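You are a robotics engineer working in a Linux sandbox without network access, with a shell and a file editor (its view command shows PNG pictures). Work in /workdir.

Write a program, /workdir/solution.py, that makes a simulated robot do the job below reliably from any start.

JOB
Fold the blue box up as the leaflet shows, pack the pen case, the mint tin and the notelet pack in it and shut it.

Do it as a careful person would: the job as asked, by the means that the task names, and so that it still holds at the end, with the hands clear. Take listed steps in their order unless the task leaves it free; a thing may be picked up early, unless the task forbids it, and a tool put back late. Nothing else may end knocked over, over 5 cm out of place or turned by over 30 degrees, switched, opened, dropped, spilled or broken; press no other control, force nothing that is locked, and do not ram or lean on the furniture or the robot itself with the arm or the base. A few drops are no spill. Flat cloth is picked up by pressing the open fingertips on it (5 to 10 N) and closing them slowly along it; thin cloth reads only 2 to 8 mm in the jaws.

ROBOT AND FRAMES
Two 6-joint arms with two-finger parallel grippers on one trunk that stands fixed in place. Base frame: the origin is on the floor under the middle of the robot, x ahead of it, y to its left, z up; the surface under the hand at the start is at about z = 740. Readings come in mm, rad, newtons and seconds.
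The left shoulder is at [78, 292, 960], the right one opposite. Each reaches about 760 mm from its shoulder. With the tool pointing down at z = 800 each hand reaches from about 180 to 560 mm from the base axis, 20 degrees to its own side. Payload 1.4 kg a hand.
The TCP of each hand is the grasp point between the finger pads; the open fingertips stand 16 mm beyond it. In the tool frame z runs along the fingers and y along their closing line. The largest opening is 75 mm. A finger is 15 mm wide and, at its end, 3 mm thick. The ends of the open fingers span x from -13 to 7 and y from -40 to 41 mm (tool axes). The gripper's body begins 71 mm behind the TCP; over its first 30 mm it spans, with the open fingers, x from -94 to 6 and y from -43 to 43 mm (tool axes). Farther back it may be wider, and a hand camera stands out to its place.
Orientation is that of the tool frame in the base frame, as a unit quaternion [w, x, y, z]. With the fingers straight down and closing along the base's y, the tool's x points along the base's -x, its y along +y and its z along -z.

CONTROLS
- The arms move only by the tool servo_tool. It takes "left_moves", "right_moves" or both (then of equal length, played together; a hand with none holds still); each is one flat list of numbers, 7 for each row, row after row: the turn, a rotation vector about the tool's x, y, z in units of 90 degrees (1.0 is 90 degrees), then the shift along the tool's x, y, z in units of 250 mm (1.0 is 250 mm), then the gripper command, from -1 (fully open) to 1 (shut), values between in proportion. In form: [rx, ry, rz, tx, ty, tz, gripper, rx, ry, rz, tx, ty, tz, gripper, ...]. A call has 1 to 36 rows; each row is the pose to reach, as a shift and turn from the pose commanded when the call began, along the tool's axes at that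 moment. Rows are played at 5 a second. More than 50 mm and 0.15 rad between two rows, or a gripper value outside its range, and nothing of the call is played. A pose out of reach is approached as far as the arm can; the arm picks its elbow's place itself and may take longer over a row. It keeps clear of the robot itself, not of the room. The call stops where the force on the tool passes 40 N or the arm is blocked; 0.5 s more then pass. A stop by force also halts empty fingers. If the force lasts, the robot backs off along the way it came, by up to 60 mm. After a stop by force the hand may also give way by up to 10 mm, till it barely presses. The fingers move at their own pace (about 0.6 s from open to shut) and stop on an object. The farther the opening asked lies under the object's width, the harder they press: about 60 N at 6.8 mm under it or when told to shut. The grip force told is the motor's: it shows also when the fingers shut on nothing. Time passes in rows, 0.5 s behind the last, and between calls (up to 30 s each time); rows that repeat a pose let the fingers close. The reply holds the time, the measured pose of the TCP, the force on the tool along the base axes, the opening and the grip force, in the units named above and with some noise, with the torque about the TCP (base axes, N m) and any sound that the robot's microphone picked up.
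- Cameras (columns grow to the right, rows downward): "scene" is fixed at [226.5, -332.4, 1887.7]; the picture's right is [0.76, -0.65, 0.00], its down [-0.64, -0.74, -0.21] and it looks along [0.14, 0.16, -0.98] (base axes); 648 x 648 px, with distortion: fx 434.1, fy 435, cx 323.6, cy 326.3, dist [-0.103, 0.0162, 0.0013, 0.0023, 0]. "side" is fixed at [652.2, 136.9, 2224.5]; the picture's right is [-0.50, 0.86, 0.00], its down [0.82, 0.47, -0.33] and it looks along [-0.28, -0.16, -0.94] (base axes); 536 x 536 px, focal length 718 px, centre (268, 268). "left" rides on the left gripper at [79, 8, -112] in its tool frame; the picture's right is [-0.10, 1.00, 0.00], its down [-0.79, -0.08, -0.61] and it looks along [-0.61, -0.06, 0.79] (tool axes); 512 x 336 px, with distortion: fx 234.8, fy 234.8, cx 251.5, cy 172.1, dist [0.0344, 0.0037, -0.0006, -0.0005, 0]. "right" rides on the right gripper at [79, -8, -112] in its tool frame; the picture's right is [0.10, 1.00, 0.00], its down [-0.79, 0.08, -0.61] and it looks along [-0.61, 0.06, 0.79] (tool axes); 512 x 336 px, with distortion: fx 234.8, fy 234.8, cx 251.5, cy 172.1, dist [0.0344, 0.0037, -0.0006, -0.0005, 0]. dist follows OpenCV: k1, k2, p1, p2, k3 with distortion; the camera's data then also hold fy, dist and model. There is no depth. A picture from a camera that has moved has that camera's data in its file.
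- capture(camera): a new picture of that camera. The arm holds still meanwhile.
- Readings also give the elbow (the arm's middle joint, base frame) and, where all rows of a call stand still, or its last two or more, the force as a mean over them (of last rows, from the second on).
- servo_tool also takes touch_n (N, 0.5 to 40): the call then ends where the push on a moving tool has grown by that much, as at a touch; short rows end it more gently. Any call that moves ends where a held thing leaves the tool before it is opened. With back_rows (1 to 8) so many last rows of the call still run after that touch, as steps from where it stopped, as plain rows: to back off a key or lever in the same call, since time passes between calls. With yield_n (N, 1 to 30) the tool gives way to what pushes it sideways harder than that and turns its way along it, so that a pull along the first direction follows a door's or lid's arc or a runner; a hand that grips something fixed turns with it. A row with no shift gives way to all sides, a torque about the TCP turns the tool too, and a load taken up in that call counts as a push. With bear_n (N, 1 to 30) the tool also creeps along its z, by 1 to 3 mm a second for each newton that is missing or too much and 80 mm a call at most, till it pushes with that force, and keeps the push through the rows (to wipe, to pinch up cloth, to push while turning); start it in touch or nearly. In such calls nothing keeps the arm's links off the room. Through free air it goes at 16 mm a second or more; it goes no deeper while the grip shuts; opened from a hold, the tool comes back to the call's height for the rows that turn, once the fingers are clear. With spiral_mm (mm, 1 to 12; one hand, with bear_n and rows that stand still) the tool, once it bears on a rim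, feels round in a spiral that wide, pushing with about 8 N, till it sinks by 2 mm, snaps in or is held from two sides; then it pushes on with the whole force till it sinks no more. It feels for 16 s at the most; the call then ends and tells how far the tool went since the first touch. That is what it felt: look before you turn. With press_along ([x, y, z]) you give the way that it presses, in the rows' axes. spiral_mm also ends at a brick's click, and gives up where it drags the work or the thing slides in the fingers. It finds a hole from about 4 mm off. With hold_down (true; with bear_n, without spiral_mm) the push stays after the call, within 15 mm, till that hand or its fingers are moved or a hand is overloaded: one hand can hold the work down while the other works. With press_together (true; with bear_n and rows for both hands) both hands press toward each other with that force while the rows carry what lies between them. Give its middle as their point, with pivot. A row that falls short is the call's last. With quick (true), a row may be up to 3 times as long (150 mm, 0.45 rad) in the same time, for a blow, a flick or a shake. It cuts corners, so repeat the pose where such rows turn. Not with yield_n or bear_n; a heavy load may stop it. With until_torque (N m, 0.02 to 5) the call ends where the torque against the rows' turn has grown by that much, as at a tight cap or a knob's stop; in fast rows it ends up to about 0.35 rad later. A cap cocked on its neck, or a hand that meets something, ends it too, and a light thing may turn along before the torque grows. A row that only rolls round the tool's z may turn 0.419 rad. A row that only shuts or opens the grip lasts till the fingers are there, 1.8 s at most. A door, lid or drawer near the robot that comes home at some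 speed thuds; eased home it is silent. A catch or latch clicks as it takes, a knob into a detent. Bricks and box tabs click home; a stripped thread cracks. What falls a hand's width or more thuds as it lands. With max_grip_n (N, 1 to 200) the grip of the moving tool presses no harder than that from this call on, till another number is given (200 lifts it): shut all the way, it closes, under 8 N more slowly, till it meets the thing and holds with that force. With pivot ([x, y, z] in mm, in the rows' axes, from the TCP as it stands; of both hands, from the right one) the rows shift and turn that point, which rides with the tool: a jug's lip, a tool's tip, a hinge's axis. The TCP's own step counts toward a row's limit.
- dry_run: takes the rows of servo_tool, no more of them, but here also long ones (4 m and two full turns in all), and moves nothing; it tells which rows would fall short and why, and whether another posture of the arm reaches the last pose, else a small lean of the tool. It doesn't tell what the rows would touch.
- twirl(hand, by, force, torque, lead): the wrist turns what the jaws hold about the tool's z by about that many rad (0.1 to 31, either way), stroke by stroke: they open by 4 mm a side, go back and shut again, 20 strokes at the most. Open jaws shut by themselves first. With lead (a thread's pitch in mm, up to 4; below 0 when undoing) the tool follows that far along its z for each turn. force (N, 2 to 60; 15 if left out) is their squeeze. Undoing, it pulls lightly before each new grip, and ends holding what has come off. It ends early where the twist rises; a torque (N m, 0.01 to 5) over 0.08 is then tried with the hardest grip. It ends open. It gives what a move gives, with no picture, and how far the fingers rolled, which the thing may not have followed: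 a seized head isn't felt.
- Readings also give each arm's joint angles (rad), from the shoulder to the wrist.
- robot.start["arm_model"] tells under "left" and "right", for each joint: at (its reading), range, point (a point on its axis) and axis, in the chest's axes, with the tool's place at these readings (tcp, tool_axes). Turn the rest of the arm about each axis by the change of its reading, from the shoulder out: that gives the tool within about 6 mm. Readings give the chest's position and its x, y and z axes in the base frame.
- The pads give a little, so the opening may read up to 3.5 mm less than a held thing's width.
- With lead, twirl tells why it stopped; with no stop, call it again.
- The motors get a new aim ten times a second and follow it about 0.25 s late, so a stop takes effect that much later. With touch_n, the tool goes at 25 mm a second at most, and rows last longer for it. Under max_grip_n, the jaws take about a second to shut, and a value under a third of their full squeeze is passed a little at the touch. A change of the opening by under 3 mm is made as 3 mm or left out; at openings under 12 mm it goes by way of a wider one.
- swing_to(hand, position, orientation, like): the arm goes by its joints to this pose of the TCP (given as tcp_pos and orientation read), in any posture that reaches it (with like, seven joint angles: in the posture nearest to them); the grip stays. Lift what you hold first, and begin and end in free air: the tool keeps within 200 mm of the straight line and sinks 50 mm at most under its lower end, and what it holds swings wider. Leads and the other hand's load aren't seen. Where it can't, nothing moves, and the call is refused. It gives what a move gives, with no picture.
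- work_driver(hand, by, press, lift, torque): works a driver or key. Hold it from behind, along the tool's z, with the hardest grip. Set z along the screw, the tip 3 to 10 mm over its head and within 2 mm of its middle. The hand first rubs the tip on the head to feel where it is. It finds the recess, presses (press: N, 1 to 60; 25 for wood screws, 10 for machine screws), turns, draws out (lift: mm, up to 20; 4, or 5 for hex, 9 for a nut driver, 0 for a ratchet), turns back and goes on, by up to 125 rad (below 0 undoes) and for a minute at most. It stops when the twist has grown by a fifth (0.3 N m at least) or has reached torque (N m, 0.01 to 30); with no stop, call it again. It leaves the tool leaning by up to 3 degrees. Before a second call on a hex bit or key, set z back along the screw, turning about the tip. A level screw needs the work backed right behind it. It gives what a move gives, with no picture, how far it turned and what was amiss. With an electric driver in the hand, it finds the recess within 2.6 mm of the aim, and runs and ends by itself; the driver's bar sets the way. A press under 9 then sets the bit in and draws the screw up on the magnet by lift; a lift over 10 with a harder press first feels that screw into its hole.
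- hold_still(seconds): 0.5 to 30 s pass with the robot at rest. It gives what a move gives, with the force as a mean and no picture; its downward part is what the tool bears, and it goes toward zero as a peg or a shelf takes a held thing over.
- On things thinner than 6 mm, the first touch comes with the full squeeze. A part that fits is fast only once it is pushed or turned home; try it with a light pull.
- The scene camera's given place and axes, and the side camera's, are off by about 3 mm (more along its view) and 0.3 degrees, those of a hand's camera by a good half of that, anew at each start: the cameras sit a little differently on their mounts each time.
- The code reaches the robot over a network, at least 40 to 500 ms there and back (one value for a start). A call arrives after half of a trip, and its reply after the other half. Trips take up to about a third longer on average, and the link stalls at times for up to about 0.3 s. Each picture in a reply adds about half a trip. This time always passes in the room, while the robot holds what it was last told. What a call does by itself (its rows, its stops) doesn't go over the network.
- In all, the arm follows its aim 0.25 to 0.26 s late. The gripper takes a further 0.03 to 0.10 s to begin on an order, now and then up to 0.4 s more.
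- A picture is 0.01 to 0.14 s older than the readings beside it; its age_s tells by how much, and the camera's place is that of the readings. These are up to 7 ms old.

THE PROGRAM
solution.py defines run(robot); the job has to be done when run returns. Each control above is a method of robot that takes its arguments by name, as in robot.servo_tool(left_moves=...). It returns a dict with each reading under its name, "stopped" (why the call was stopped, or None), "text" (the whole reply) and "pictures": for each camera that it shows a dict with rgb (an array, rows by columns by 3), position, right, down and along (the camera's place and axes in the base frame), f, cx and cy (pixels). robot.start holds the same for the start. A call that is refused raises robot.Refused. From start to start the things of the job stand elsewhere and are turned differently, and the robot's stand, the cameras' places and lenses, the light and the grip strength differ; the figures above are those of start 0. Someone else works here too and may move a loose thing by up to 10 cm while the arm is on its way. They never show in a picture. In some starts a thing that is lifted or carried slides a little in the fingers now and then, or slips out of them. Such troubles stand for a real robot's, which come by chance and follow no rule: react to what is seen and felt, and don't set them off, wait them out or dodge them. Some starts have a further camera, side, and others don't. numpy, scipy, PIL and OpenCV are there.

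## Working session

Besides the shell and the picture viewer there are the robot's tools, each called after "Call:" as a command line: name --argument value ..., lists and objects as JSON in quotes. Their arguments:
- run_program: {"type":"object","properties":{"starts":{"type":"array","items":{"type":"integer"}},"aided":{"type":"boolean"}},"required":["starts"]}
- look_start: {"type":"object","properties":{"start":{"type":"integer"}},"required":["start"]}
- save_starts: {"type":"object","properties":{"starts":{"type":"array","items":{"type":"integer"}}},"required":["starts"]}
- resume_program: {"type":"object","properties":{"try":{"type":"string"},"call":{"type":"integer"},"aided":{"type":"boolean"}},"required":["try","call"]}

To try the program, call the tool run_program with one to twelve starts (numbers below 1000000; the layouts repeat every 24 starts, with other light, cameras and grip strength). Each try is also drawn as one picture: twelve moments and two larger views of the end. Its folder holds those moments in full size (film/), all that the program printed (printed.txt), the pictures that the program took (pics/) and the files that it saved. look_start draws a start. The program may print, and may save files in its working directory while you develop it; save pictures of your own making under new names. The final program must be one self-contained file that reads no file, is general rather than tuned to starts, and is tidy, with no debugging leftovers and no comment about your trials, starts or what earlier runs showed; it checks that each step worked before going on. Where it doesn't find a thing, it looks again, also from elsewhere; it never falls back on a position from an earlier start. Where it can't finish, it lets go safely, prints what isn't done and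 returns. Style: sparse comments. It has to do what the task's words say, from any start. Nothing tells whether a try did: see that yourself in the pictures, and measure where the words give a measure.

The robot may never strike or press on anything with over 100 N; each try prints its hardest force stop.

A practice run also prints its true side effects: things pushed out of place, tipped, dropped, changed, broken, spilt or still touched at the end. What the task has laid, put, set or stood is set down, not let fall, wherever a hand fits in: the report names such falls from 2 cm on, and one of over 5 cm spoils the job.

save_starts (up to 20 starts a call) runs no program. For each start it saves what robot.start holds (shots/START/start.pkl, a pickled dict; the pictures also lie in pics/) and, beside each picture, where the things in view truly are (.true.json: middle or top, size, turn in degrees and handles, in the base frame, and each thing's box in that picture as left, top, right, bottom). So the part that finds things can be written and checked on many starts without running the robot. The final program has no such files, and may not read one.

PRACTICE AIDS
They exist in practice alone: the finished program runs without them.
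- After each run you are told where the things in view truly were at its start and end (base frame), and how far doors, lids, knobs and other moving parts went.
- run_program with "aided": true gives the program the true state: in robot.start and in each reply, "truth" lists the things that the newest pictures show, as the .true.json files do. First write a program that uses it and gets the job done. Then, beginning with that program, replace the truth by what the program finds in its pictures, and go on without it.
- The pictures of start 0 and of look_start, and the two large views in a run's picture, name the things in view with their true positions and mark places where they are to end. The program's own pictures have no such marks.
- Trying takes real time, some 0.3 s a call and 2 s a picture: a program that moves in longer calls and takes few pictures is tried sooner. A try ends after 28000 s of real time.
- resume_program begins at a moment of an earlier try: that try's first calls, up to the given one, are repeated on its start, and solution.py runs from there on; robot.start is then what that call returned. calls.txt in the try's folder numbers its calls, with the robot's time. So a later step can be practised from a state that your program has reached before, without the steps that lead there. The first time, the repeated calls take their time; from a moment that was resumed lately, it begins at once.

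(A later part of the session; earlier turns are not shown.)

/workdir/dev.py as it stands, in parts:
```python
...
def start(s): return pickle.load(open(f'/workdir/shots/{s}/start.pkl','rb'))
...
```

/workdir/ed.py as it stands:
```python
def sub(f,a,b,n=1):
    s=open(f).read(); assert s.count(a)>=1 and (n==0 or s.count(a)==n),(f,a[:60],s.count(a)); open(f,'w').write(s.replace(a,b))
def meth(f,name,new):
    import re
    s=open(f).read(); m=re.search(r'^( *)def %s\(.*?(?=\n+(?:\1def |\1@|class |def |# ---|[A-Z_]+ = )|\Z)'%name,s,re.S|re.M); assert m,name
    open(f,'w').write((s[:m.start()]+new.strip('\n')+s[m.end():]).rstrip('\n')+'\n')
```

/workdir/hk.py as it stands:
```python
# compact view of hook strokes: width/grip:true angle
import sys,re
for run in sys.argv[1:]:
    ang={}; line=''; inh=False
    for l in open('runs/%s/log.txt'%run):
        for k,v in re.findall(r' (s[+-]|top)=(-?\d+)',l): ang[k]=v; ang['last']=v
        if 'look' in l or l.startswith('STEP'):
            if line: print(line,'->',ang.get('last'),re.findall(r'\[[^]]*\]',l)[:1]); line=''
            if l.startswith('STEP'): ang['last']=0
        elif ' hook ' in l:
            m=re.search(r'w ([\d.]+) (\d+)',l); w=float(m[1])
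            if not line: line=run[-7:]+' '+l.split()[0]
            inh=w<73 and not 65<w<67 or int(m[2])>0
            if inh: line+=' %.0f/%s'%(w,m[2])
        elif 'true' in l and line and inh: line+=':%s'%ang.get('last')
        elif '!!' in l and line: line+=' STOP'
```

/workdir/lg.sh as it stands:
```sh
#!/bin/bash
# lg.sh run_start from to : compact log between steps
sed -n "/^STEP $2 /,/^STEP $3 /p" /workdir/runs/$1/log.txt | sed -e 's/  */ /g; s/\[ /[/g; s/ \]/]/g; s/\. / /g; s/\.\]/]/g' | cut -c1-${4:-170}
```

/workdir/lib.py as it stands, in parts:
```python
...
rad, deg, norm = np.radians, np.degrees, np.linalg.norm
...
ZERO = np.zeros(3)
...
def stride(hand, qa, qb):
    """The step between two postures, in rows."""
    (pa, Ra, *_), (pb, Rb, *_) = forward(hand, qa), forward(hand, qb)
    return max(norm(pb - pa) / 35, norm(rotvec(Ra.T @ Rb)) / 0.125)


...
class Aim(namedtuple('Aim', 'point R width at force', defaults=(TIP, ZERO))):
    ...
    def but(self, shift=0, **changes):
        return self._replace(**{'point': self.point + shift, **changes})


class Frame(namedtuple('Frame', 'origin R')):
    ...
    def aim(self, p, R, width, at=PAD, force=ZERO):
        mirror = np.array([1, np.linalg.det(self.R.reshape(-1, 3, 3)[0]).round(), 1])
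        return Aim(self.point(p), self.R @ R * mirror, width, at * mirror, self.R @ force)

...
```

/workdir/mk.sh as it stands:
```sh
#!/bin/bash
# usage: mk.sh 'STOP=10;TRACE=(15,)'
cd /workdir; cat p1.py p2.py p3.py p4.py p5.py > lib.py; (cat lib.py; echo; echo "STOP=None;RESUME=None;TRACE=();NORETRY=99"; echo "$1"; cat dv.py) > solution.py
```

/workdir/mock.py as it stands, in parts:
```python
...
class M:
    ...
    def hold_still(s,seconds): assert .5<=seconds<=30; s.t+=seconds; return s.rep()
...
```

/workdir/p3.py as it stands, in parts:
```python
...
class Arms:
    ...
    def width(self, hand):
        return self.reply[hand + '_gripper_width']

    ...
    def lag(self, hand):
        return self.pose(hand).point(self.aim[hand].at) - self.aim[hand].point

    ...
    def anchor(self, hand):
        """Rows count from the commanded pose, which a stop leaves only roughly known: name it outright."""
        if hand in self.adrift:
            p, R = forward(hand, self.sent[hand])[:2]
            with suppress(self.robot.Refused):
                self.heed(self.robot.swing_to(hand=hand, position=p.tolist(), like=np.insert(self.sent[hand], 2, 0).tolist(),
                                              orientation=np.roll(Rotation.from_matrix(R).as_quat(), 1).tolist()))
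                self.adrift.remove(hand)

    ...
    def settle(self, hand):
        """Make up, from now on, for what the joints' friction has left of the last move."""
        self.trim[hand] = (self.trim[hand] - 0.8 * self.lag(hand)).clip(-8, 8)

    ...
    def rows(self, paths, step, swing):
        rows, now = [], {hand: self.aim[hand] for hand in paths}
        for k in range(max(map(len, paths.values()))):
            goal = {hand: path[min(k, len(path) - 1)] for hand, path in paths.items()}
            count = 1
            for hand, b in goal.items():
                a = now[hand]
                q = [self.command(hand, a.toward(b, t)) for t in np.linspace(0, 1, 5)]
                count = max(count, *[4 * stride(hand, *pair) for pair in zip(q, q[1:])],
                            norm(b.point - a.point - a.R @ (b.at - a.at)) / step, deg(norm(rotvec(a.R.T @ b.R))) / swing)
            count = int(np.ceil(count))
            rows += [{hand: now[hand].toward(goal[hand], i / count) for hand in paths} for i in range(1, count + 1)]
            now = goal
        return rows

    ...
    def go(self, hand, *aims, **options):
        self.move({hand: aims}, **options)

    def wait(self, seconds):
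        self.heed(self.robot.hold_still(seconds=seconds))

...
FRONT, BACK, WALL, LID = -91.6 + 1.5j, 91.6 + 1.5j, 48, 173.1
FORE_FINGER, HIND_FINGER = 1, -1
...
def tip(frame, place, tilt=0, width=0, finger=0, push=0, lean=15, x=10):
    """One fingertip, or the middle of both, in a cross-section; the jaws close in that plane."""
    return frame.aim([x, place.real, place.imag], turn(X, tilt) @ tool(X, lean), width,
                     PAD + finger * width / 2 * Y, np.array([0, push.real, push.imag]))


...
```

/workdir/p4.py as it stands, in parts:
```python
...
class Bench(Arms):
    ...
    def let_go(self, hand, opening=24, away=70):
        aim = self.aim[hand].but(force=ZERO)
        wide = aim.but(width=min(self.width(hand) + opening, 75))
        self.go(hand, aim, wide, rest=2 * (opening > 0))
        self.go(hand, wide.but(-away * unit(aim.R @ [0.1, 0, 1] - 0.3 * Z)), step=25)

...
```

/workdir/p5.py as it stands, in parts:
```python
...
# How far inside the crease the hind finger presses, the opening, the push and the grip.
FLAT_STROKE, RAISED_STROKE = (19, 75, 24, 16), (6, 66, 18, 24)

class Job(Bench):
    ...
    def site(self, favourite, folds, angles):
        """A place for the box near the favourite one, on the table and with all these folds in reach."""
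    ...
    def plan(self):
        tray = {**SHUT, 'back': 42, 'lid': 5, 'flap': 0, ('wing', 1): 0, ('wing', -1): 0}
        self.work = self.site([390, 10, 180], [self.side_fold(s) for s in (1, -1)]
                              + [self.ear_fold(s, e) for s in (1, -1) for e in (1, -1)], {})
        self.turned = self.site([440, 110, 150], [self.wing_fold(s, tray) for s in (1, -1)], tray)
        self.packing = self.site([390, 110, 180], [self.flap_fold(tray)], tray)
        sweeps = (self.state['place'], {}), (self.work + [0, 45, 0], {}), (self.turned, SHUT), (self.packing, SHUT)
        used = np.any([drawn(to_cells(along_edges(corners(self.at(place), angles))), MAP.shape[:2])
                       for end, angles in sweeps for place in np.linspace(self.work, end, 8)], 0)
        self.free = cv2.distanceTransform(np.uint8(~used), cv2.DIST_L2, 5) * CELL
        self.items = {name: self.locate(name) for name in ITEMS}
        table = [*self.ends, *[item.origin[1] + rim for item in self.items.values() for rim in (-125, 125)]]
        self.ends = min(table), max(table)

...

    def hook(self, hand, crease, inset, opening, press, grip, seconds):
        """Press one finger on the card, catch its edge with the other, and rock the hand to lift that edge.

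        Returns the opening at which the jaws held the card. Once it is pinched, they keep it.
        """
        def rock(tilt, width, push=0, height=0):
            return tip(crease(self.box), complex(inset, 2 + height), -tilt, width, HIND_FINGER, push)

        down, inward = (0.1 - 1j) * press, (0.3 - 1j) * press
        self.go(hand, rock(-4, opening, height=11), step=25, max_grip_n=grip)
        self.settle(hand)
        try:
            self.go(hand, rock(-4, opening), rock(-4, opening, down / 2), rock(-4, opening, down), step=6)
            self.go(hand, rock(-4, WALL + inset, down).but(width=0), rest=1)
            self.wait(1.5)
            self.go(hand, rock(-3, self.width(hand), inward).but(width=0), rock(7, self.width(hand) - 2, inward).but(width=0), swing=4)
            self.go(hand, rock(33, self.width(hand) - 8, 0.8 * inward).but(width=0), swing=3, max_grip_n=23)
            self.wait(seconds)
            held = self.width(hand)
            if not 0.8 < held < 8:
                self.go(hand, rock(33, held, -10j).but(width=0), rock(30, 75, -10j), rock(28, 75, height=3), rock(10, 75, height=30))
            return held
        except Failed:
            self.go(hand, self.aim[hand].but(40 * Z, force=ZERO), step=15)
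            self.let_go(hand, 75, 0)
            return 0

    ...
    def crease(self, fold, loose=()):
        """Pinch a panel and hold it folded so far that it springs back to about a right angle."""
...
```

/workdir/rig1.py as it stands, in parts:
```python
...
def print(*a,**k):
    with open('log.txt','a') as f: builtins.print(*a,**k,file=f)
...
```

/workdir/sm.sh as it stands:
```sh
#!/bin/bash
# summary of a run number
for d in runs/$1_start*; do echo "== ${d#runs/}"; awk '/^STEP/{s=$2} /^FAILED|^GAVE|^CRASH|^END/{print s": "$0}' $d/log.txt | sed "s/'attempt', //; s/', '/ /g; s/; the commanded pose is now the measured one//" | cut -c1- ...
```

Call:
run_program --starts '[8,9,19,20]' --aided true

```text
start 8: the program ran to its end; ended at 389 s after 275 calls; force stops 0; side effects: none; picture: runs/057_start8/film.png
truly, at the start (base frame, mm): blue box middle [351.0, -58.0, 741.0], turned 169.0 degrees; pen case middle [472.0, -530.0, 750.0], turned 20.0 degrees; blue box inside top [350.0, -60.0, 743.0], turned 169.0 degrees; mint tin middle [452.0, 183.0, 750.0], turned 99.0 degrees; notelet pack middle [306.0, 255.0, 749.0], turned -45.0 degrees; blue box back wall middle [329.0, -172.0, 741.0], turned to -0.0 degrees (shut 90.0, open 0.0); blue box right back ear middle [211.0, -148.0, 741.0], turned to 0.0 degrees (shut 90.0, open 0.0); blue box right front ear middle [255.0, 80.0, 741.0], turned to -0.0 degrees (shut 90.0, open 0.0); blue box right side middle [232.0, -35.0, 741.0], turned to 0.0 degrees (shut 90.0, open 0.0); blue box lid middle [308.0, -280.0, 741.0], turned to 0.0 degrees (shut 90.0, open 0.0); blue box left back ear middle [447.0, -194.0, 741.0], turned to 0.0 degrees (shut 90.0, open 0.0); blue box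 front wall middle [373.0, 56.0, 741.0], turned to -0.0 degrees (shut 90.0, open 0.0); blue box right lid wing middle [199.0, -262.0, 741.0], turned to 0.0 degrees (shut 90.0, open 0.0); blue box wall top middle [378.0, 82.0, 741.0], turned to -0.0 degrees (shut 90.0, open 0.0); blue box inner wall middle [383.0, 109.0, 741.0], turned to 0.0 degrees (shut 90.0, open 0.0); blue box left side middle [469.0, -81.0, 741.0], turned to 0.0 degrees (shut 90.0, open 0.0)
truly, at the end (base frame, mm): blue box middle [385.0, 5.0, 741.0], turned -176.0 degrees; pen case middle [472.0, -530.0, 750.0], turned 20.0 degrees; blue box inside top [385.0, 3.0, 743.0], turned -176.0 degrees; mint tin middle [529.0, 301.0, 750.0], turned -121.0 degrees; notelet pack middle [339.0, 317.0, 749.0], turned 0.0 degrees; blue box right side middle [287.0, -3.0, 766.0], turned to 85.0 degrees (shut 90.0, open 0.0); blue box right front ear middle [277.0, 114.0, 765.0], turned to -2.9 degrees (shut 90.0, open 0.0); blue box right back ear middle [294.0, -118.0, 765.0], turned to -4.4 degrees (shut 90.0, open 0.0); blue box front wall middle [377.0, 120.0, 742.0], turned to 0.0 degrees (shut 90.0, open 0.0); blue box wall top middle [375.0, 147.0, 742.0], turned to 0.0 degrees (shut 90.0, open 0.0); blue box back wall middle [394.0, -111.0, 742.0], turned to 0.0 degrees (shut 90.0, open 0.0); blue box inner wall middle [373.0, 174.0, 742.0], turned to 0.0 degrees (shut 90.0, open 0.0); blue box left side middle [483.0, 12.0, 766.0], turned to 85.5 degrees (shut 90.0, open 0.0); blue box left front ear middle [476.0, 129.0, 765.0], turned to -2.2 degrees (shut 90.0, open 0.0); blue box right lid wing middle [292.0, -232.0, 742.0], turned to 0.2 degrees (shut 90.0, open 0.0); blue box left back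 ear middle [497.0, -102.0, 765.0], turned to -9.9 degrees (shut 90.0, open 0.0)
truly, parts that move: blue box back wall turns from 90 (shut) to 0 (open) degrees: -0 at the start, -0.8 to 0.2 on the way, 0 at the end; blue box right back ear turns from 90 (shut) to 0 (open) degrees: 0 at the start, -16.2 to 0.4 on the way, -4.4 at the end; blue box right front ear turns from 90 (shut) to 0 (open) degrees: -0 at the start, -15.4 to 0.5 on the way, -2.9 at the end; blue box right side turns from 90 (shut) to 0 (open) degrees: 0 at the start, 0 to 143.3 on the way, 85 at the end; blue box lid turns from 90 (shut) to 0 (open) degrees: 0 at the start, -0.1 to 0.1 on the way, -0 at the end; blue box left back ear turns from 90 (shut) to 0 (open) degrees: 0 at the start, -23.5 to 0.2 on the way, -9.9 at the end; blue box front wall turns from 90 (shut) to 0 (open) degrees: -0 at the start, -0 to 0.6 on the way, 0 at the end; blue box right lid wing turns from 90 (shut) to 0 (open) degrees: 0 at the start, 0 to 0.2 on the way, 0.2 at the end

start 9: the program ran to its end; ended at 431 s after 272 calls; force stops 1, the hardest at 40 N; side effects: none; picture: runs/057_start9/film.png
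truly, at the start (base frame, mm): blue box middle [490.0, -140.0, 741.0], turned -8.0 degrees; pen case middle [364.0, -404.0, 750.0], turned -27.0 degrees; blue box inside top [491.0, -139.0, 743.0], turned -8.0 degrees; mint tin middle [471.0, 363.0, 750.0], turned 0.0 degrees; notelet pack middle [483.0, 280.0, 749.0], turned 98.0 degrees; blue box left side middle [371.0, -124.0, 741.0], turned to 0.0 degrees (shut 90.0, open 0.0); blue box left lid wing middle [412.0, 102.0, 741.0], turned to 0.0 degrees (shut 90.0, open 0.0); blue box left back ear middle [387.0, -10.0, 741.0], turned to 0.0 degrees (shut 90.0, open 0.0); blue box left front ear middle [355.0, -241.0, 741.0], turned to -0.0 degrees (shut 90.0, open 0.0); blue box front wall middle [475.0, -255.0, 741.0], turned to -0.0 degrees (shut 90.0, open 0.0); blue box back wall middle [506.0, -26.0, 741.0], turned to -0.0 degrees (shut 90.0, open 0.0); blue box lid middle [521.0, 84.0, 741.0], turned to 0.0 degrees (shut 90.0, open 0.0); blue box wall top middle [471.0, -282.0, 741.0], turned to -0.0 degrees (shut 90.0, open 0.0); blue box inner wall middle [467.0, -309.0, 741.0], turned to 0.0 degrees (shut 90.0, open 0.0); blue box lid flap middle [535.0, 189.0, 741.0], turned to 0.0 degrees (shut 90.0, open 0.0); blue box right side middle [610.0, -157.0, 741.0], turned to 0.0 degrees (shut 90.0, open 0.0)
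truly, at the end (base frame, mm): blue box middle [387.0, -8.0, 741.0], turned 3.0 degrees; pen case middle [364.0, -404.0, 750.0], turned -27.0 degrees; blue box inside top [387.0, -6.0, 743.0], turned 3.0 degrees; mint tin middle [507.0, 398.0, 750.0], turned 0.0 degrees; notelet pack middle [349.0, 396.0, 749.0], turned -180.0 degrees; blue box right front ear middle [497.0, -118.0, 765.0], turned to -10.5 degrees (shut 90.0, open 0.0); blue box right side middle [484.0, -2.0, 766.0], turned to 87.0 degrees (shut 90.0, open 0.0); blue box front wall middle [394.0, -123.0, 742.0], turned to 0.3 degrees (shut 90.0, open 0.0); blue box wall top middle [396.0, -150.0, 742.0], turned to 0.0 degrees (shut 90.0, open 0.0); blue box inner wall middle [397.0, -177.0, 742.0], turned to -0.0 degrees (shut 90.0, open 0.0); blue box right back ear middle [483.0, 113.0, 765.0], turned to -10.8 degrees (shut 90.0, open 0.0); blue box left front ear middle [295.0, -131.0, 765.0], turned to -0.7 degrees (shut 90.0, open 0.0); blue box left side middle [288.0, -14.0, 766.0], turned to 84.0 degrees (shut 90.0, open 0.0); blue box back wall middle [380.0, 108.0, 741.0], turned to -0.0 degrees (shut 90.0, open 0.0); blue box lid flap middle [367.0, 324.0, 742.0], turned to 0.1 degrees (shut 90.0, open 0.0); blue box left lid wing middle [262.0, 215.0, 742.0], turned to 0.3 degrees (shut 90.0, open 0.0)
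truly, parts that move: blue box left side turns from 90 (shut) to 0 (open) degrees: 0 at the start, 0 to 143.1 on the way, 84 at the end; blue box left lid wing turns from 90 (shut) to 0 (open) degrees: 0 at the start, 0 to 0.3 on the way, 0.3 at the end; blue box left back ear turns from 90 (shut) to 0 (open) degrees: 0 at the start, -15.4 to 0 on the way, -3 at the end; blue box left front ear turns from 90 (shut) to 0 (open) degrees: -0 at the start, -14.9 to 0.2 on the way, -0.7 at the end; blue box front wall turns from 90 (shut) to 0 (open) degrees: -0 at the start, -0.1 to 2.3 on the way, 0.3 at the end; blue box back wall turns from 90 (shut) to 0 (open) degrees: -0 at the start, -2.4 to 1.3 on the way, -0 at the end; blue box lid turns from 90 (shut) to 0 (open) degrees: 0 at the start, -0.3 to 0.1 on the way, 0 at the end; blue box wall top turns from 90 (shut) to 0 (open) degrees: -0 at the start, -0 to 0.1 on the way, 0 at the end

start 19: the program ran to its end; ended at 456 s after 302 calls; force stops 0; side effects: none; picture: runs/057_start19/film.png
truly, at the start (base frame, mm): blue box middle [343.0, -84.0, 741.0], turned 173.0 degrees; pen case middle [283.0, -526.0, 750.0], turned 29.0 degrees; blue box inside top [343.0, -86.0, 743.0], turned 173.0 degrees; mint tin middle [402.0, 199.0, 750.0], turned 169.0 degrees; notelet pack middle [232.0, 238.0, 749.0], turned 29.0 degrees; blue box left lid wing middle [423.0, -326.0, 741.0], turned to 0.0 degrees (shut 90.0, open 0.0); blue box lid middle [314.0, -309.0, 741.0], turned to 0.0 degrees (shut 90.0, open 0.0); blue box back wall middle [328.0, -199.0, 741.0], turned to -0.0 degrees (shut 90.0, open 0.0); blue box left back ear middle [447.0, -214.0, 741.0], turned to 0.0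 degrees (shut 90.0, open 0.0); blue box right front ear middle [239.0, 48.0, 741.0], turned to -0.0 degrees (shut 90.0, open 0.0); blue box wall top middle [362.0, 58.0, 741.0], turned to -0.0 degrees (shut 90.0, open 0.0); blue box front wall middle [358.0, 31.0, 741.0], turned to -0.0 degrees (shut 90.0, open 0.0); blue box inner wall middle [365.0, 84.0, 741.0], turned to 0.0 degrees (shut 90.0, open 0.0); blue box lid flap middle [300.0, -414.0, 741.0], turned to 0.0 degrees (shut 90.0, open 0.0); blue box right lid wing middle [203.0, -297.0, 741.0], turned to 0.0 degrees (shut 90.0, open 0.0); blue box left side middle [463.0, -100.0, 741.0], turned to 0.0 degrees (shut 90.0, open 0.0)
truly, at the end (base frame, mm): blue box middle [573.0, -56.0, 741.0], turned 163.0 degrees; pen case middle [283.0, -526.0, 750.0], turned 29.0 degrees; blue box inside top [573.0, -57.0, 743.0], turned 163.0 degrees; mint tin middle [404.0, 322.0, 750.0], turned 180.0 degrees; notelet pack middle [257.0, 320.0, 749.0], turned -89.0 degrees; blue box right lid wing middle [400.0, -243.0, 742.0], turned to 0.2 degrees (shut 90.0, open 0.0); blue box lid flap middle [476.0, -373.0, 742.0], turned to 0.0 degrees (shut 90.0, open 0.0); blue box right back ear middle [424.0, -131.0, 742.0], turned to 0.7 degrees (shut 90.0, open 0.0); blue box lid middle [507.0, -272.0, 742.0], turned to -0.0 degrees (shut 90.0, open 0.0); blue box back wall middle [539.0, -166.0, 742.0], turned to 0.0 degrees (shut 90.0, open 0.0); blue box right front ear middle [493.0, 92.0, 742.0], turned to 0.7 degrees (shut 90.0, open 0.0); blue box left lid wing middle [612.0, -308.0, 742.0], turned to -0.0 degrees (shut 90.0, open 0.0); blue box right side middle [458.0, -20.0, 742.0], turned to 0.0 degrees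 (shut 90.0, open 0.0)
truly, parts that move: blue box left lid wing turns from 90 (shut) to 0 (open) degrees: 0 at the start, 0 to 0.1 on the way, -0 at the end; blue box lid turns from 90 (shut) to 0 (open) degrees: 0 at the start, -0.2 to 0 on the way, -0 at the end; blue box back wall turns from 90 (shut) to 0 (open) degrees: -0 at the start, -0.4 to 0.4 on the way, 0 at the end; blue box left back ear turns from 90 (shut) to 0 (open) degrees: 0 at the start, -24.7 to 0.2 on the way, -10.7 at the end; blue box right front ear turns from 90 (shut) to 0 (open) degrees: -0 at the start, -0 to 0.7 on the way, 0.7 at the end; blue box wall top turns from 90 (shut) to 0 (open) degrees: -0 at the start, -0.1 to -0 on the way, 0 at the end; blue box front wall turns from 90 (shut) to 0 (open) degrees: -0 at the start, -0 to 0.3 on the way, 0.1 at the end; blue box inner wall turns from 90 (shut) to 0 (open) degrees: 0 at the start, 0 to 0 on the way, 0 at the end

start 20: the program ran to its end; ended at 345 s after 242 calls; force stops 0; side effects: none; picture: runs/057_start20/film.png
truly, at the start (base frame, mm): blue box middle [264.0, 14.0, 741.0], turned 179.0 degrees; pen case middle [342.0, -526.0, 750.0], turned -137.0 degrees; blue box inside top [263.0, 12.0, 743.0], turned 179.0 degrees; mint tin middle [400.0, 295.0, 750.0], turned 35.0 degrees; notelet pack middle [258.0, 317.0, 749.0], turned -81.0 degrees; blue box front wall middle [266.0, 130.0, 741.0], turned to -0.0 degrees (shut 90.0, open 0.0); blue box wall top middle [267.0, 157.0, 741.0], turned to -0.0 degrees (shut 90.0, open 0.0); blue box inner wall middle [268.0, 184.0, 741.0], turned to 0.0 degrees (shut 90.0, open 0.0); blue box left front ear middle [387.0, 129.0, 741.0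], turned to -0.0 degrees (shut 90.0, open 0.0); blue box left side middle [384.0, 11.0, 741.0], turned to 0.0 degrees (shut 90.0, open 0.0); blue box back wall middle [261.0, -102.0, 741.0], turned to -0.0 degrees (shut 90.0, open 0.0); blue box left back ear middle [381.0, -104.0, 741.0], turned to 0.0 degrees (shut 90.0, open 0.0); blue box lid middle [258.0, -212.0, 741.0], turned to 0.0 degrees (shut 90.0, open 0.0); blue box left lid wing middle [369.0, -218.0, 741.0], turned to 0.0 degrees (shut 90.0, open 0.0); blue box right side middle [143.0, 17.0, 741.0], turned to 0.0 degrees (shut 90.0, open 0.0); blue box right back ear middle [140.0, -98.0, 741.0], turned to 0.0 degrees (shut 90.0, open 0.0)
truly, at the end (base frame, mm): blue box middle [382.0, 8.0, 741.0], turned 172.0 degrees; pen case middle [342.0, -526.0, 750.0], turned -137.0 degrees; blue box inside top [382.0, 6.0, 743.0], turned 172.0 degrees; mint tin middle [402.0, 318.0, 750.0], turned 0.0 degrees; notelet pack middle [258.0, 317.0, 749.0], turned -81.0 degrees; blue box right side middle [285.0, 22.0, 766.0], turned to 85.3 degrees (shut 90.0, open 0.0); blue box right back ear middle [266.0, -91.0, 765.0], turned to -6.0 degrees (shut 90.0, open 0.0); blue box right front ear middle [299.0, 138.0, 765.0], turned to -5.5 degrees (shut 90.0, open 0.0); blue box back wall middle [366.0, -107.0, 742.0], turned to 0.0 degrees (shut 90.0, open 0.0); blue box front wall middle [399.0, 122.0, 742.0], turned to 0.0 degrees (shut 90.0, open 0.0); blue box wall top middle [403.0, 149.0, 742.0], turned to -0.2 degrees (shut 90.0, open 0.0); blue box left side middle [480.0, -6.0, 766.0], turned to 85.5 degrees (shut 90.0, open 0.0); blue box right lid wing middle [240.0, -203.0, 742.0], turned to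 0.3 degrees (shut 90.0, open 0.0); blue box inner wall middle [407.0, 176.0, 742.0], turned to 0.2 degrees (shut 90.0, open 0.0); blue box left back ear middle [468.0, -121.0, 765.0], turned to -10.6 degrees (shut 90.0, open 0.0); blue box lid middle [350.0, -216.0, 742.0], turned to -0.0 degrees (shut 90.0, open 0.0)
truly, parts that move: blue box front wall turns from 90 (shut) to 0 (open) degrees: -0 at the start, -0 to 0.6 on the way, 0 at the end; blue box wall top turns from 90 (shut) to 0 (open) degrees: -0 at the start, -0.2 to -0 on the way, -0.2 at the end; blue box inner wall turns from 90 (shut) to 0 (open) degrees: 0 at the start, 0 to 0.2 on the way, 0.2 at the end; blue box left front ear turns from 90 (shut) to 0 (open) degrees: -0 at the start, -24.4 to -0 on the way, -10.3 at the end; blue box left side turns from 90 (shut) to 0 (open) degrees: 0 at the start, 0 to 146.4 on the way, 85.5 at the end; blue box back wall turns from 90 (shut) to 0 (open) degrees: -0 at the start, -0.6 to 0.1 on the way, 0 at the end; blue box left back ear turns from 90 (shut) to 0 (open) degrees: 0 at the start, -24.8 to 0 on the way, -10.6 at the end; blue box lid turns from 90 (shut) to 0 (open) degrees: 0 at the start, -0.1 to 0.2 on the way, -0 at the end
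```

```bash
cd /workdir && ./sm.sh 057 150; python3 hk.py 057_start8 057_start9 057_start19 057_start20 | cut -c1-130; ./lg.sh 057_start19 5 6 | head -45
```

```text
== 057_start19
6: FAILED 268 the arm fell short ['fold_side lift_side approach travel go move move']
6: FAILED 279 it does not get there ['fold_side bring_blank']
6: FAILED 290 it does not get there ['fold_side bring_blank']
6: GAVE UP 6 301 it does not get there ['fold_side bring_blank']
== 057_start20
6: END ok 240 t 344 real 480
 true 242 [382.4 7.8 171.6]
== 057_start8
6: END ok 273 t 388 real 507
 true 275 [385.2 4.6 184.4]
== 057_start9
6: END ok 270 t 429 real 550
 true 272 [386.8 7.6 176.7]
_start8 76 68/11 67/10 67/12 STOP 0/28 -> 10 ['[349.2 -57.8 169. ]']
_start8 90 66/6 64/11 63/9 STOP 0/42 -> 19 ['[342.  -55.  169.3]']
_start8 104 44/8 37/20 35/20 33/20 33/19:65 -> 35 ['[339.2 -55.8 169.5]']
_start8 118 20/5 2/23 2/23 4/24 3/21:118:118 -> 69 ['[335.8 -54.  169.8]']
_start8 169 STOP 64/3 52/11 38/7 0/8 0/8:0 -> 0 ['[421.   -1.4 183.8]']
_start8 187 66/6 59/11 58/15 0/12 0/13:0 -> 0 ['[422.   -0.8 183.7]']
_start8 201 64/10 64/10 63/13 27/0 0/0:9 -> 9 ['[427.6  -0.8 182.9]']
_start8 215 53/4 45/20 44/20 37/19 37/17:48 -> 24 ['[437.6   0.2 183.5]']
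_start8 229 44/12 39/20 36/19 23/13 3/20:117:117 -> 68 ['[448.6  -2.2 182. ]']
_start9 76 58/8 55/12 27/0 0/29 0/29:0 -> 0 ['[486.  141.  188.2]']
_start9 90 63/6 59/10 59/14 14/0 1/0:3 -> 3 ['[482.6 140.6 188.6]']
_start9 104 58/10 56/11 55/13 44/20 44/19:40 -> 17 ['[487.4 141.2 187.9]']
_start9 118 49/4 42/20 42/21 41/20 41/20:56 -> 29 ['[485.6 141.6 188.6]']
_start9 132 38/14 10/4 3/23 3/25 3/24:116:116 -> 68 ['[489.6 141.6 188.6]']
_start9 194 65/10 65/9 64/11 STOP 0/17 -> 11 ['[402.8  11.2 176.3]']
_start9 208 64/9 63/10 60/10 STOP 0/41 -> 16 ['[400.   12.4 176.2]']
_start9 222 63/10 62/11 59/10 STOP 14/0 -> 33 ['[389.8  10.8 177. ]']
_start9 236 39/4 3/12 3/23 4/23 4/21:118:118 -> 70 ['[388.   10.2 177. ]']
start19 81 66/4 63/10 58/13 25/0 0/41:6 -> 6 ['[323.6 -82.6 171.5]']
start19 95 60/5 56/11 51/13 43/21 43/21:40 -> 17 ['[304.8 -81.4 170.8]']
start19 112 43/14 36/19 35/21 35/21 35/21:53 -> 22 ['[291.2 -81.4 171.9]']
start19 126 52/1 38/19 35/20 35/19 35/20:61 -> 32 ['[275.6 -83.  173.4]']
start19 140 51/4 16/3 2/23 4/25 3/20:118:118 -> 70 ['[272.2 -80.  173. ]']
start19 190 66/5 64/2 42/0 0/41 0/41:0 -> 0 ['[400.8   5.6 173.9]']
start19 204 60/0 35/6 10/0 0/32 0/32:0 -> 0 ['[452.   -7.  170.5]']
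start19 221 57/0 30/3 0/20 0/19 -> 0 ['[464.  -12.6 170.1]']
start19 233 63/0 36/7 12/0 0/0 -> 0 ['[527.  -28.  164.2]']
start19 248 51/0 27/2 0/6 0/6 -> 0 ['[544.  -39.  163.7]']
start19 260 63/0 34/10 0/1 0/0 STOP:0 -> 0 ['[573.1 -55.7 162.8]']
start20 60 66/8 66/14 65/14 33/0 0/0:12 -> 12 ['[260.6  13.6 179.1]']
start20 74 64/8 64/13 63/14 43/20 43/19:47 -> 23 ['[249.4  12.  180.1]']
start20 88 52/4 41/21 39/22 34/20 34/19:69 -> 37 ['[246.6  11.6 180.4]']
start20 102 50/4 20/5 3/20 3/24 3/23:120:120 -> 70 ['[241.8  11.2 180.6]']
start20 152 66/13 65/12 64/12 44/0 0/40:16 -> 16 ['[357.   11.2 172.3]']
start20 166 54/3 44/20 43/21 42/19 41/19:52 -> 26 ['[365.2   9.4 171.9]']
start20 180 50/5 40/21 38/21 35/20 32/19:68 -> 36 ['[374.2   8.2 172.5]']
start20 194 36/8 3/28 2/27 3/23 3/21:113:113 -> 67 ['[381.8   3.  172.3]']
STEP 5 fold a side up call 75 t 117 real 157
 look 0.95 79 [343 -84.2 172.6] err [2.3 -5.8 -0.1]
 81 hook r at [-80.3 16 14.2] lag [0.2 0.4 1.2] F [6 3 1] w 75.1 0
 82 hook r at [-77.3 16.2 -4] lag [3.2 0.7 -6] F [0 -2 21] w 74.8 0
 83 hook r at [-80.1 16.3 -5.4] lag [0.4 0.8 -7.4] F [-1 -1 20] w 66.0 4
 84 hook r at [-80.9 16.4 -5.5] lag [-0.4 0.9 -7.5] F [-2 -1 21] w 63.2 10
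 85 hook r at [-57.2 17.1 -5.3] lag [23.3 1.6 -7.3] F [-8 -1 23] w 58.1 13
 86 hook r at [-52.5 19.1 -10.8] lag [28 3.6 -12.8] F [2 2 23] w 24.8 0
 87 hook r at [-43.2 20.8 -15] lag [37.3 5.3 -17] F [3 1 24] w 0.0 41
 true 89 [322.6 -82.8 171.6] s-=6
 90 hook r at [-101.7 11.1 32.4] lag [-0.6 -1.5 0.4] F [2 1 1] w 74.5 0
 look 0.96 93 [323.6 -82.6 171.5] err [5 -5.8 -0.1] s-=6(0)
 95 hook r at [-81.4 16 14] lag [1.9 0.9 1] F [3 1 0] w 74.5 0
 96 hook r at [-80.7 15.9 -3.1] lag [2.6 0.7 -5.1] F [1 -2 22] w 74.1 0
 97 hook r at [-84.8 15.8 -3.8] lag [-1.6 0.7 -5.8] F [-1 -2 20] w 60.5 5
 98 hook r at [-85.5 15.1 -4.1] lag [-2.2 -0 -6.1] F [-2 -1 20] w 55.8 11
 99 hook r at [-66 17 -5.1] lag [17.3 1.9 -7.1] F [-9 -1 22] w 51.0 13
 100 hook r at [-71.5 16.1 -3.3] lag [11.7 1 -5.3] F [-3 1 26] w 43.2 21
 101 hook r at [-71.5 16.1 -3.3] lag [11.7 1 -5.3] F [-3 1 25] w 43.2 21
 true 103 [304.8 -81.4 170.8] s-=40
 104 hook r at [-102.7 10.8 31.6] lag [-0.5 -1.6 -0.4] F [3 3 0] w 75.1 0
 look 0.95 107 [304.8 -81.4 170.8] err [2.7 -5.3 -0.3] s-=17(11)
 look 0.95 110 [304.8 -81.4 170.8] err [2.5 -3.5 0.2] s-=17(12)
 112 hook r at [-89.8 12.2 12.4] lag [3.8 -0.5 -0.6] F [2 1 1] w 66.0 0
 113 hook r at [-90.7 14.6 -0.9] lag [2.8 1.8 -2.9] F [1 0 17] w 66.0 0
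 114 hook r at [-96.4 13.9 -1.8] lag [-2.9 1.1 -3.8] F [-5 -2 14] w 42.8 14
 115 hook r at [-97.6 12.6 -0.1] lag [-4.1 -0.1 -2.1] F [-5 -3 16] w 36.0 19
 116 hook r at [-71.9 16.8 0.7] lag [21.6 4.1 -1.3] F [-7 -1 19] w 35.0 21
 117 hook r at [-73.1 17.4 2.6] lag [20.5 4.7 0.6] F [5 4 34] w 35.0 21
 118 hook r at [-73.7 17.1 2.9] lag [19.9 4.4 0.9] F [5 4 31] w 35.0 21
 true 120 [276.8 -80.4 171.3] s-=53
 121 hook r at [-123.8 9.6 32.3] lag [-2.5 -0.7 0.3] F [4 2 0] w 75.1 0
 look 0.95 124 [291.2 -81.4 171.9] err [2.2 -4.6 -0.2] s-=22(17)
 126 hook r at [-93.2 14.6 13.4] lag [0.1 -0.1 0.4] F [3 2 2] w 66.3 0
 127 hook r at [-90.4 15.6 -0.9] lag [2.9 1 -2.9] F [1 0 14] w 66.3 0
 128 hook r at [-96 14.2 -1.8] lag [-2.8 -0.4 -3.8] F [-5 -2 14] w 51.7 1
 129 hook r at [-94.5 13.6 -0.2] lag [-1.2 -1 -2.2] F [-3 -1 17] w 37.7 19
 130 hook r at [-72.7 17.1 0.4] lag [20.6 2.5 -1.6] F [-5 0 21] w 35.4 20
 131 hook r at [-74.3 17.3 2.5] lag [19 2.7 0.5] F [5 5 32] w 35.4 19
 132 hook r at [-74.3 16.2 2.9] lag [18.9 1.6 0.9] F [5 4 30] w 35.4 20
 true 134 [267 -81.6 172.5] s-=61
 135 hook r at [-115.2 11.3 31.8] lag [1.9 -0.9 -0.2] F [2 0 -1] w 75.1 0
 look 0.91 138 [275.6 -83 173.4] err [1.2 -4.6 -0.6] s-=32
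 140 hook r at [-88.6 16.6 13.7] lag [3.5 1.2 0.7] F [0 1 0] w 66.3 0
 141 hook r at [-89.4 16.1 -0.3] lag [2.7 0.7 -2.3] F [0 -1 17] w 66.0 0
```

```bash
cd /workdir && ./lg.sh 057_start19 6 7 | head -42; grep calib runs/057_start*/log.txt | sed 's/  */ /g'; ./lg.sh 057_start8 6 7 | head -30
```

```text
STEP 6 fold the other side up call 185 t 288 real 383
 look 0.92 188 [385 8.6 176.2] err [-0.6 -4.7 0]
 190 hook l at [76.1 -4.4 16.3] lag [-1.7 0.8 3.3] F [-1 0 1] w 75.1 0
 191 hook l at [80.1 -10.3 1.8] lag [2.4 -5.1 -0.2] F [-4 -2 26] w 74.5 0
 192 hook l at [85.7 -9.5 1.1] lag [7.9 -4.2 -0.9] F [1 -2 27] w 66.0 5
 193 hook l at [82.6 -6.8 3.7] lag [4.9 -1.5 1.7] F [0 1 2] w 63.6 2
 194 hook l at [30.1 7.6 21.3] lag [-47.7 12.8 19.3] F [-2 2 -1] w 42.5 0
 195 hook l at [-15.3 30.3 10.8] lag [-93 35.5 8.8] F [7 -4 0] w 0.0 41
 196 hook l at [-16.3 29.8 11.7] lag [-94 35.1 9.7] F [3 -1 1] w 0.0 41
 true 198 [400.8 5.6 173.9]
 199 hook l at [65.3 25 83.8] lag [-28.6 28.5 51.8] F [-5 3 -1] w 75.1 0
 look 0.91 202 [400.8 5.6 173.9] err [-1 -4.4 0]
 204 hook l at [45.5 27.1 73.9] lag [-32.5 32.6 60.9] F [0 0 2] w 75.1 0
 205 hook l at [89.7 -9.1 3.8] lag [11.7 -3.6 1.8] F [0 0 6] w 74.8 0
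 206 hook l at [90.8 -9 3.5] lag [12.8 -3.5 1.5] F [4 -1 6] w 59.8 0
 207 hook l at [93.7 -9.4 3.8] lag [15.7 -3.9 1.8] F [0 2 5] w 35.0 6
 208 hook l at [34.8 1.2 12.3] lag [-43.2 6.7 10.3] F [0 1 -1] w 9.9 0
 209 hook l at [-7.7 20.2 3.4] lag [-85.7 25.7 1.4] F [-1 1 1] w 0.0 32
 210 hook l at [-7.4 20 2.9] lag [-85.4 25.5 0.9] F [2 -1 2] w 0.0 32
 true 212 [452 -7 170.5] e--=-5
 213 hook l at [106.8 16.8 78.8] lag [-23.9 21.7 46.8] F [-5 2 0] w 75.1 0
 look 0.90 216 [452 -7 170.5] err [-0.8 -4.1 0.2]
 look 0.86 219 [452 -7 170.5] err [0.2 -4 0.1] e--=-6(-10)
 221 hook l at [43.6 23.8 81.7] lag [-33.1 29.7 68.7] F [-4 3 0] w 75.1 0
 222 hook l at [93.7 -7.8 3.3] lag [17 -1.9 1.3] F [-1 1 3] w 75.1 0
 223 hook l at [92.5 -8 2.9] lag [15.8 -2.1 0.9] F [4 -2 6] w 57.1 0
 224 hook l at [95.6 -7.1 3.4] lag [18.9 -1.2 1.4] F [3 -2 7] w 30.3 3
 225 hook l at [34.8 1.4 8.7] lag [-41.9 7.3 6.7] F [5 -4 1] w 0.0 20
 226 hook l at [55.3 11.5 92.8] lag [-21.4 17.4 50.8] F [7 -3 -1] w 0.0 19
 look 0.87 231 [464 -12.6 170.1] err [-0.6 -4.1 -0.1] e--=-3(-10)
 233 hook l at [43.2 24.2 84.7] lag [-34.1 30.2 71.7] F [-5 2 1] w 75.1 0
 234 hook l at [94.8 -7.8 3.3] lag [17.5 -1.9 1.3] F [-2 1 5] w 75.1 0
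 235 hook l at [95.1 -6.9 2.8] lag [17.8 -1 0.8] F [5 -3 6] w 62.9 0
 236 hook l at [94.1 -8.1 3] lag [16.8 -2.2 1] F [3 -1 8] w 35.7 7
 237 hook l at [39.2 0.1 6.7] lag [-38.1 6.1 4.7] F [3 -2 1] w 11.6 0
 238 hook l at [56.7 8.2 94.4] lag [-20.6 14.1 52.4] F [5 -4 -1] w 0.0 0
 look 0.89 243 [527 -28 164.2] err [-1.1 -4.7 0.1]
 look 0.84 246 [527 -28 164.2] err [0.1 -4 0] e--=1(-10)
 248 hook l at [41.1 19.1 95.3] lag [-35.2 25.2 82.3] F [-3 1 0] w 74.8 0
 249 hook l at [95.3 -2.5 2.3] lag [19 3.6 0.3] F [-5 1 5] w 74.8 0
 250 hook l at [91.9 -3.2 1.9] lag [15.6 2.9 -0.1] F [5 -2 6] w 51.0 0
 251 hook l at [98.3 -2.4 1.7] lag [22 3.7 -0.3] F [5 -2 7] w 27.2 2
runs/057_start19/log.txt: calib [ -0.2 0.4 -1.1 -2.7 -2.2 -1.4 -11. 1.6 3.3] [-0.2 0.4 0.4 4.3 1.1 -2.2 26. -0.3 -0.5]
runs/057_start20/log.txt: calib [ 0. 0.3 -0.5 -1. 0.1 0.4 -0.8 -1.1 2.1] [-0. -0.2 -0.1 -1.4 -0.2 -0.3 -2.1 -0.6 1.5]
runs/057_start8/log.txt: calib [-0.1 0.1 -0.5 -0.8 0.3 0. -4. 1.1 1. ] [-0.2 0.4 -0.4 0.9 -0.5 -2.5 7.9 1.8 1.5]
runs/057_start9/log.txt: calib [ 0.2 -0. -0.7 0.8 0.9 1.8 -2.3 -0.2 2.8] [-0. -0.2 -0.4 2.2 0.6 -2.9 6.6 3.8 -0.2]
STEP 6 fold the other side up call 164 t 242 real 328
 look 0.96 167 [366.6 0.8 183.5] err [-0.2 1.4 -0.1]
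 169 hook l at [75.3 -10.3 14.8] lag [-2.3 1.2 1.8] F [0 -1 1] w 75.0 0
 !! 170 ["left hand out of reach, approached as far as the arm can: row 5 (row 5: the arm would meet the robot's body; short by 10.0 mm and 0.035 rad)"]
 170 hook l at [80.6 -13.8 3.3] lag [3 -2.3 1.3] F [-2 -1 16] w 74.6 0
 171 hook l at [86 -14.6 1.5] lag [8.4 -3.1 -0.5] F [1 -3 17] w 64.1 3
 172 hook l at [87.7 -13.7 2] lag [10.1 -2.2 -0] F [1 1 19] w 51.7 11
 173 hook l at [46.6 -9.8 1.9] lag [-31 1.7 -0.1] F [5 -3 9] w 38.5 7
 174 hook l at [40.1 -6.2 -4.2] lag [-37.5 5.3 -6.2] F [8 -5 10] w 0.0 8
 175 hook l at [40.1 -6.2 -4.2] lag [-37.5 5.3 -6.2] F [4 -2 9] w 0.0 8
 true 177 [420.8 -0.4 183.8]
 178 hook l at [122.3 -1.8 50] lag [-9.2 15 18] F [-4 3 -2] w 75.0 0
 look 0.96 182 [421 -1.4 183.8] err [-0.2 1.6 -0]
 look 0.90 185 [421 -1.4 183.8] err [-0.1 1.9 0]
 187 hook l at [77.2 -8.7 16.4] lag [-0.3 3.1 3.4] F [0 -2 1] w 75.0 0
 188 hook l at [81.5 -15.2 -0.9] lag [4.1 -3.4 -2.9] F [-1 -3 26] w 74.6 0
 189 hook l at [84.2 -15.7 -1] lag [6.7 -3.9 -3] F [0 -1 25] w 65.8 6
 190 hook l at [85.9 -16.7 -1.4] lag [8.5 -4.8 -3.4] F [2 -1 27] w 59.1 11
 191 hook l at [84.4 -15.2 0] lag [7 -3.3 -2] F [10 1 24] w 58.2 15
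 192 hook l at [62.8 -14.3 -11.9] lag [-14.7 -2.5 -13.9] F [8 -2 15] w 0.0 12
 193 hook l at [62.4 -14 -11.7] lag [-15.1 -2.1 -13.7] F [5 1 14] w 0.0 13
 true 195 [421 -1.4 183.8]
 196 hook l at [76.5 -15.2 27.3] lag [-0.9 -3.4 -4.7] F [-4 2 0] w 74.8 0
 look 0.90 199 [422 -0.8 183.7] err [0.2 1.5 -0.2]
 201 hook l at [75.5 -11.8 16.8] lag [-1.6 0 3.8] F [1 -3 1] w 74.8 0
 202 hook l at [81.8 -16.5 -0.6] lag [4.7 -4.7 -2.6] F [-3 0 24] w 74.2 0
 203 hook l at [84.4 -16.5 -1.1] lag [7.3 -4.7 -3.1] F [3 -3 28] w 64.0 10
 204 hook l at [85 -16 -1.1] lag [7.9 -4.2 -3.1] F [2 -2 27] w 63.8 10
 205 hook l at [82.6 -16.1 -0] lag [5.5 -4.3 -2] F [10 0 23] w 63.1 13
 206 hook l at [77.4 -14 -6.3] lag [0.3 -2.2 -8.3] F [6 1 14] w 27.4 0
```

```bash
cd /workdir && ls runs/057_start19; sed -n '189,196p' runs/057_start19/calls.txt | cut -c1-400; cat runs/057_start19/printed.txt | head
```

```text
calls.txt
film
film.png
log.txt
looks.pkl
pics
printed.txt
solution.py
states.pkl
189 294.8 s servo_tool
190 296.1 s servo_tool
191 298.1 s servo_tool
192 299.2 s servo_tool
193 301.9 s hold_still
194 303.8 s servo_tool
195 306.5 s servo_tool
196 310.2 s hold_still
```

```bash
cd /workdir && cat > solution.py <<'E'
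def run(robot):
    print(robot.start['text'][:900])
    r=robot.hold_still(seconds=1.5)
    print(r['stopped'],'\n',r['text'][:1200])
E
```

```text
(no output)
```

Call:
resume_program --try "057_start19" --call 192

```text
start 19: the program ran to its end; ended at 302 s after 1 calls; force stops 0; side effects: welcome is still touched; welcome right side is still touched; picture: runs/058_start19/film.png
truly, at the start (base frame, mm): blue box middle [343.0, -84.0, 741.0], turned 173.0 degrees; pen case middle [283.0, -526.0, 750.0], turned 29.0 degrees; blue box inside top [343.0, -86.0, 743.0], turned 173.0 degrees; mint tin middle [402.0, 199.0, 750.0], turned 169.0 degrees; notelet pack middle [232.0, 238.0, 749.0], turned 29.0 degrees; blue box left lid wing middle [423.0, -326.0, 741.0], turned to 0.0 degrees (shut 90.0, open 0.0); blue box lid middle [314.0, -309.0, 741.0], turned to 0.0 degrees (shut 90.0, open 0.0); blue box back wall middle [328.0, -199.0, 741.0], turned to -0.0 degrees (shut 90.0, open 0.0); blue box left back ear middle [447.0, -214.0, 741.0], turned to 0.0 degrees (shut 90.0, open 0.0); blue box right front ear middle [239.0, 48.0, 741.0], turned to -0.0 degrees (shut 90.0, open 0.0); blue box wall top middle [362.0, 58.0, 741.0], turned to -0.0 degrees (shut 90.0, open 0.0); blue box front wall middle [358.0, 31.0, 741.0], turned to -0.0 degrees (shut 90.0, open 0.0); blue box inner wall middle [365.0, 84.0, 741.0], turned to 0.0 degrees (shut 90.0, open 0.0); blue box lid flap middle [300.0, -414.0, 741.0], turned to 0.0 degrees (shut 90.0, open 0.0); blue box right lid wing middle [203.0, -297.0, 741.0], turned to 0.0 degrees (shut 90.0, open 0.0); blue box left side middle [463.0, -100.0, 741.0], turned to 0.0 degrees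 (shut 90.0, open 0.0)
truly, at the end (base frame, mm): blue box middle [380.0, 9.0, 741.0], turned 177.0 degrees; pen case middle [283.0, -526.0, 750.0], turned 29.0 degrees; blue box inside top [380.0, 7.0, 743.0], turned 177.0 degrees; mint tin middle [404.0, 322.0, 750.0], turned 180.0 degrees; notelet pack middle [257.0, 320.0, 749.0], turned -89.0 degrees; blue box right side middle [260.0, 16.0, 742.0], turned to 0.8 degrees (shut 90.0, open 0.0); blue box right front ear middle [267.0, 133.0, 742.0], turned to 0.2 degrees (shut 90.0, open 0.0); blue box right back ear middle [253.0, -99.0, 742.0], turned to 0.3 degrees (shut 90.0, open 0.0); blue box front wall middle [387.0, 125.0, 742.0], turned to 0.2 degrees (shut 90.0, open 0.0); blue box back wall middle [373.0, -107.0, 741.0], turned to 0.0 degrees (shut 90.0, open 0.0); blue box wall top middle [389.0, 152.0, 742.0], turned to -0.0 degrees (shut 90.0, open 0.0); blue box inner wall middle [390.0, 179.0, 742.0], turned to 0.0 degrees (shut 90.0, open 0.0); blue box left side middle [478.0, 3.0, 766.0], turned to 86.8 degrees (shut 90.0, open 0.0); blue box right lid wing middle [256.0, -213.0, 742.0], turned to 0.2 degrees (shut 90.0, open 0.0); blue box left front ear middle [490.0, 120.0, 765.0], turned to -10.6 degrees (shut 90.0, open 0.0); blue box left back ear middle [476.0, -112.0, 765.0], turned to -10.8 degrees (shut 90.0, open 0.0)
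truly, parts that move: blue box left lid wing turns from 90 (shut) to 0 (open) degrees: 0 at the start, 0 to 0.1 on the way, 0.1 at the end; blue box lid turns from 90 (shut) to 0 (open) degrees: 0 at the start, -0.2 to 0 on the way, -0 at the end; blue box back wall turns from 90 (shut) to 0 (open) degrees: -0 at the start, -0.4 to 0.2 on the way, 0 at the end; blue box left back ear turns from 90 (shut) to 0 (open) degrees: 0 at the start, -24.7 to 0.2 on the way, -10.8 at the end; blue box right front ear turns from 90 (shut) to 0 (open) degrees: -0 at the start, -0 to 0.2 on the way, 0.2 at the end; blue box wall top turns from 90 (shut) to 0 (open) degrees: -0 at the start, -0.1 to -0 on the way, -0 at the end; blue box front wall turns from 90 (shut) to 0 (open) degrees: -0 at the start, -0 to 0.3 on the way, 0.2 at the end; blue box inner wall turns from 90 (shut) to 0 (open) degrees: 0 at the start, 0 to 0 on the way, 0 at the end
time: 299.2
left_tcp_pos: [270.9, 37.9, 754.5]
left_orientation: [0.08, 0.713, 0.694, -0.067]
left_force: [-0.8, 1.3, 28.1]
left_torque: [-0.18, 0.13, 0.02]
left_gripper_width: 66.0
left_gripper_force: 4.9
left_joint angles: [0.918, 0.55, 0.0, 2.091, 0.326, 1.457, -0.672]
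left_elbow: [156.0, 175.1, 1185.0]
right_tcp_pos: [245.6, -325.8, 967.5]
right_orientation: [0.05, 0.013, 0.999, 0.005]
right_force: [0.6, -0.3, -0.2]
right_torque: [0.0, 0.0, -0.01]
right_gripper_width: 72.8
right_gripper_force: 0.0
right_joint angles: [-0.133, -0.246, 0.0, 2.077, 1.213, 1.548, -0.106]
right_elbow: [16.0, -293.9, 1216.0]
left joints allow a turn about the tool's z of: [0.175, -0.873]
chest position: [-0.2, 0.4, 959.9]
chest axes: [[1.0, 0.0, 0.0003], [0.0, 1.0, 0.0], [-0.0003, 0.0, 1.0]]
None 
 time: 301.9
left_tcp_pos: [273.5, 34.1, 756.4]
left_orientation: [0.086, 0.712, 0.693, -0.069]
left_force: [0.5, -1.3, 1.5]
left_mean force: [0.73, -1.12, 1.91]
left_torque: [-0.04, -0.04, 0.04]
left_gripper_width: 63.6
left_gripper_force: 1.8
left_joint angles: [0.916, 0.546, 0.0, 2.086, 0.321, 1.456, -0.668]
left_elbow: [155.9, 175.1, 1186.0]
right_tcp_pos: [245.6, -325.6, 967.4]
right_orientation: [0.05, 0.013, 0.999, 0.005]
right_force: [0.2, -0.3, -0.3]
right_mean force: [0.32, 0.08, -0.11]
right_torque: [0.02, 0.0, -0.02]
right_gripper_width: 72.8
right_gripper_force: 0.0
right_joint angles: [-0.133, -0.246, 0.0, 2.079, 1.213, 1.548, -0.106]
right_elbow: [16.0, -293.9, 1216.0]
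chest position: [-0.0, 0.4, 959.9]
chest axes: [[1.0, 0.0, 0.0], [0.0, 1.0, 0.0], [0.0, 0.0, 1.0]]
```

```bash
cd /workdir && python3 - <<'E'
from ed import *
sub('p3.py',"        if hand in self.adrift:\n","        if hand in self.adrift or norm(self.lag(hand)) > 22:\n")
sub('p3.py',"self.adrift.remove(hand)","self.adrift.discard(hand)")
sub('p3.py',"count = max(count, *[4 * stride(hand, *pair) for pair in zip(q, q[1:])],","count = max(count, *[4 * stride(hand, *pair) for pair in zip(q, q[1:])], norm(b.force - a.force) / 6.1,")
meth('p5.py','hook','''
    def hook(self, hand, crease, inset, opening, press, grip, seconds):
        """Press one finger on the card, catch its edge with the other, and rock the hand to lift that edge.

        Returns the opening at which the jaws held the card. Once it is pinched, they keep it.
        """
        def rock(tilt, width, push=0, height=0):
            return tip(crease(self.box), complex(inset, 2 + height), -tilt, width, HIND_FINGER, (0.18 - 1j) * push)

        self.go(hand, rock(-4, opening, height=11), step=25, max_grip_n=grip)
        self.settle(hand)
        try:
            self.go(hand, rock(-4, opening), rock(-4, opening, press), step=6)
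            self.go(hand, rock(-4, WALL + inset, press).but(width=0), rest=3)
            self.go(hand, rock(7, self.width(hand) - 2, press).but(width=0), rock(33, self.width(hand) - 10, 0.8 * press).but(width=0),
                    swing=6, max_grip_n=23)
            self.wait(seconds)
            held = self.width(hand)
            if not 0.8 < held < 8:
                self.go(hand, rock(33, held, 10).but(width=0), rock(30, 75, 10), rock(28, 75, height=3), rock(10, 75, height=30))
            return held
        except Failed:
            self.go(hand, self.aim[hand].but(40 * Z, force=ZERO), step=15)
            self.let_go(hand, 75, 0)
            return 0
''')
sub('p5.py',"(19, 75, 24, 16)","(19, 75, 29, 17)")
sub('p5.py',"self.site([390, 10, 180]","self.site([410, 10, 180]")
E
./mk.sh 'STOP=7'
```

```text
(no output)
```

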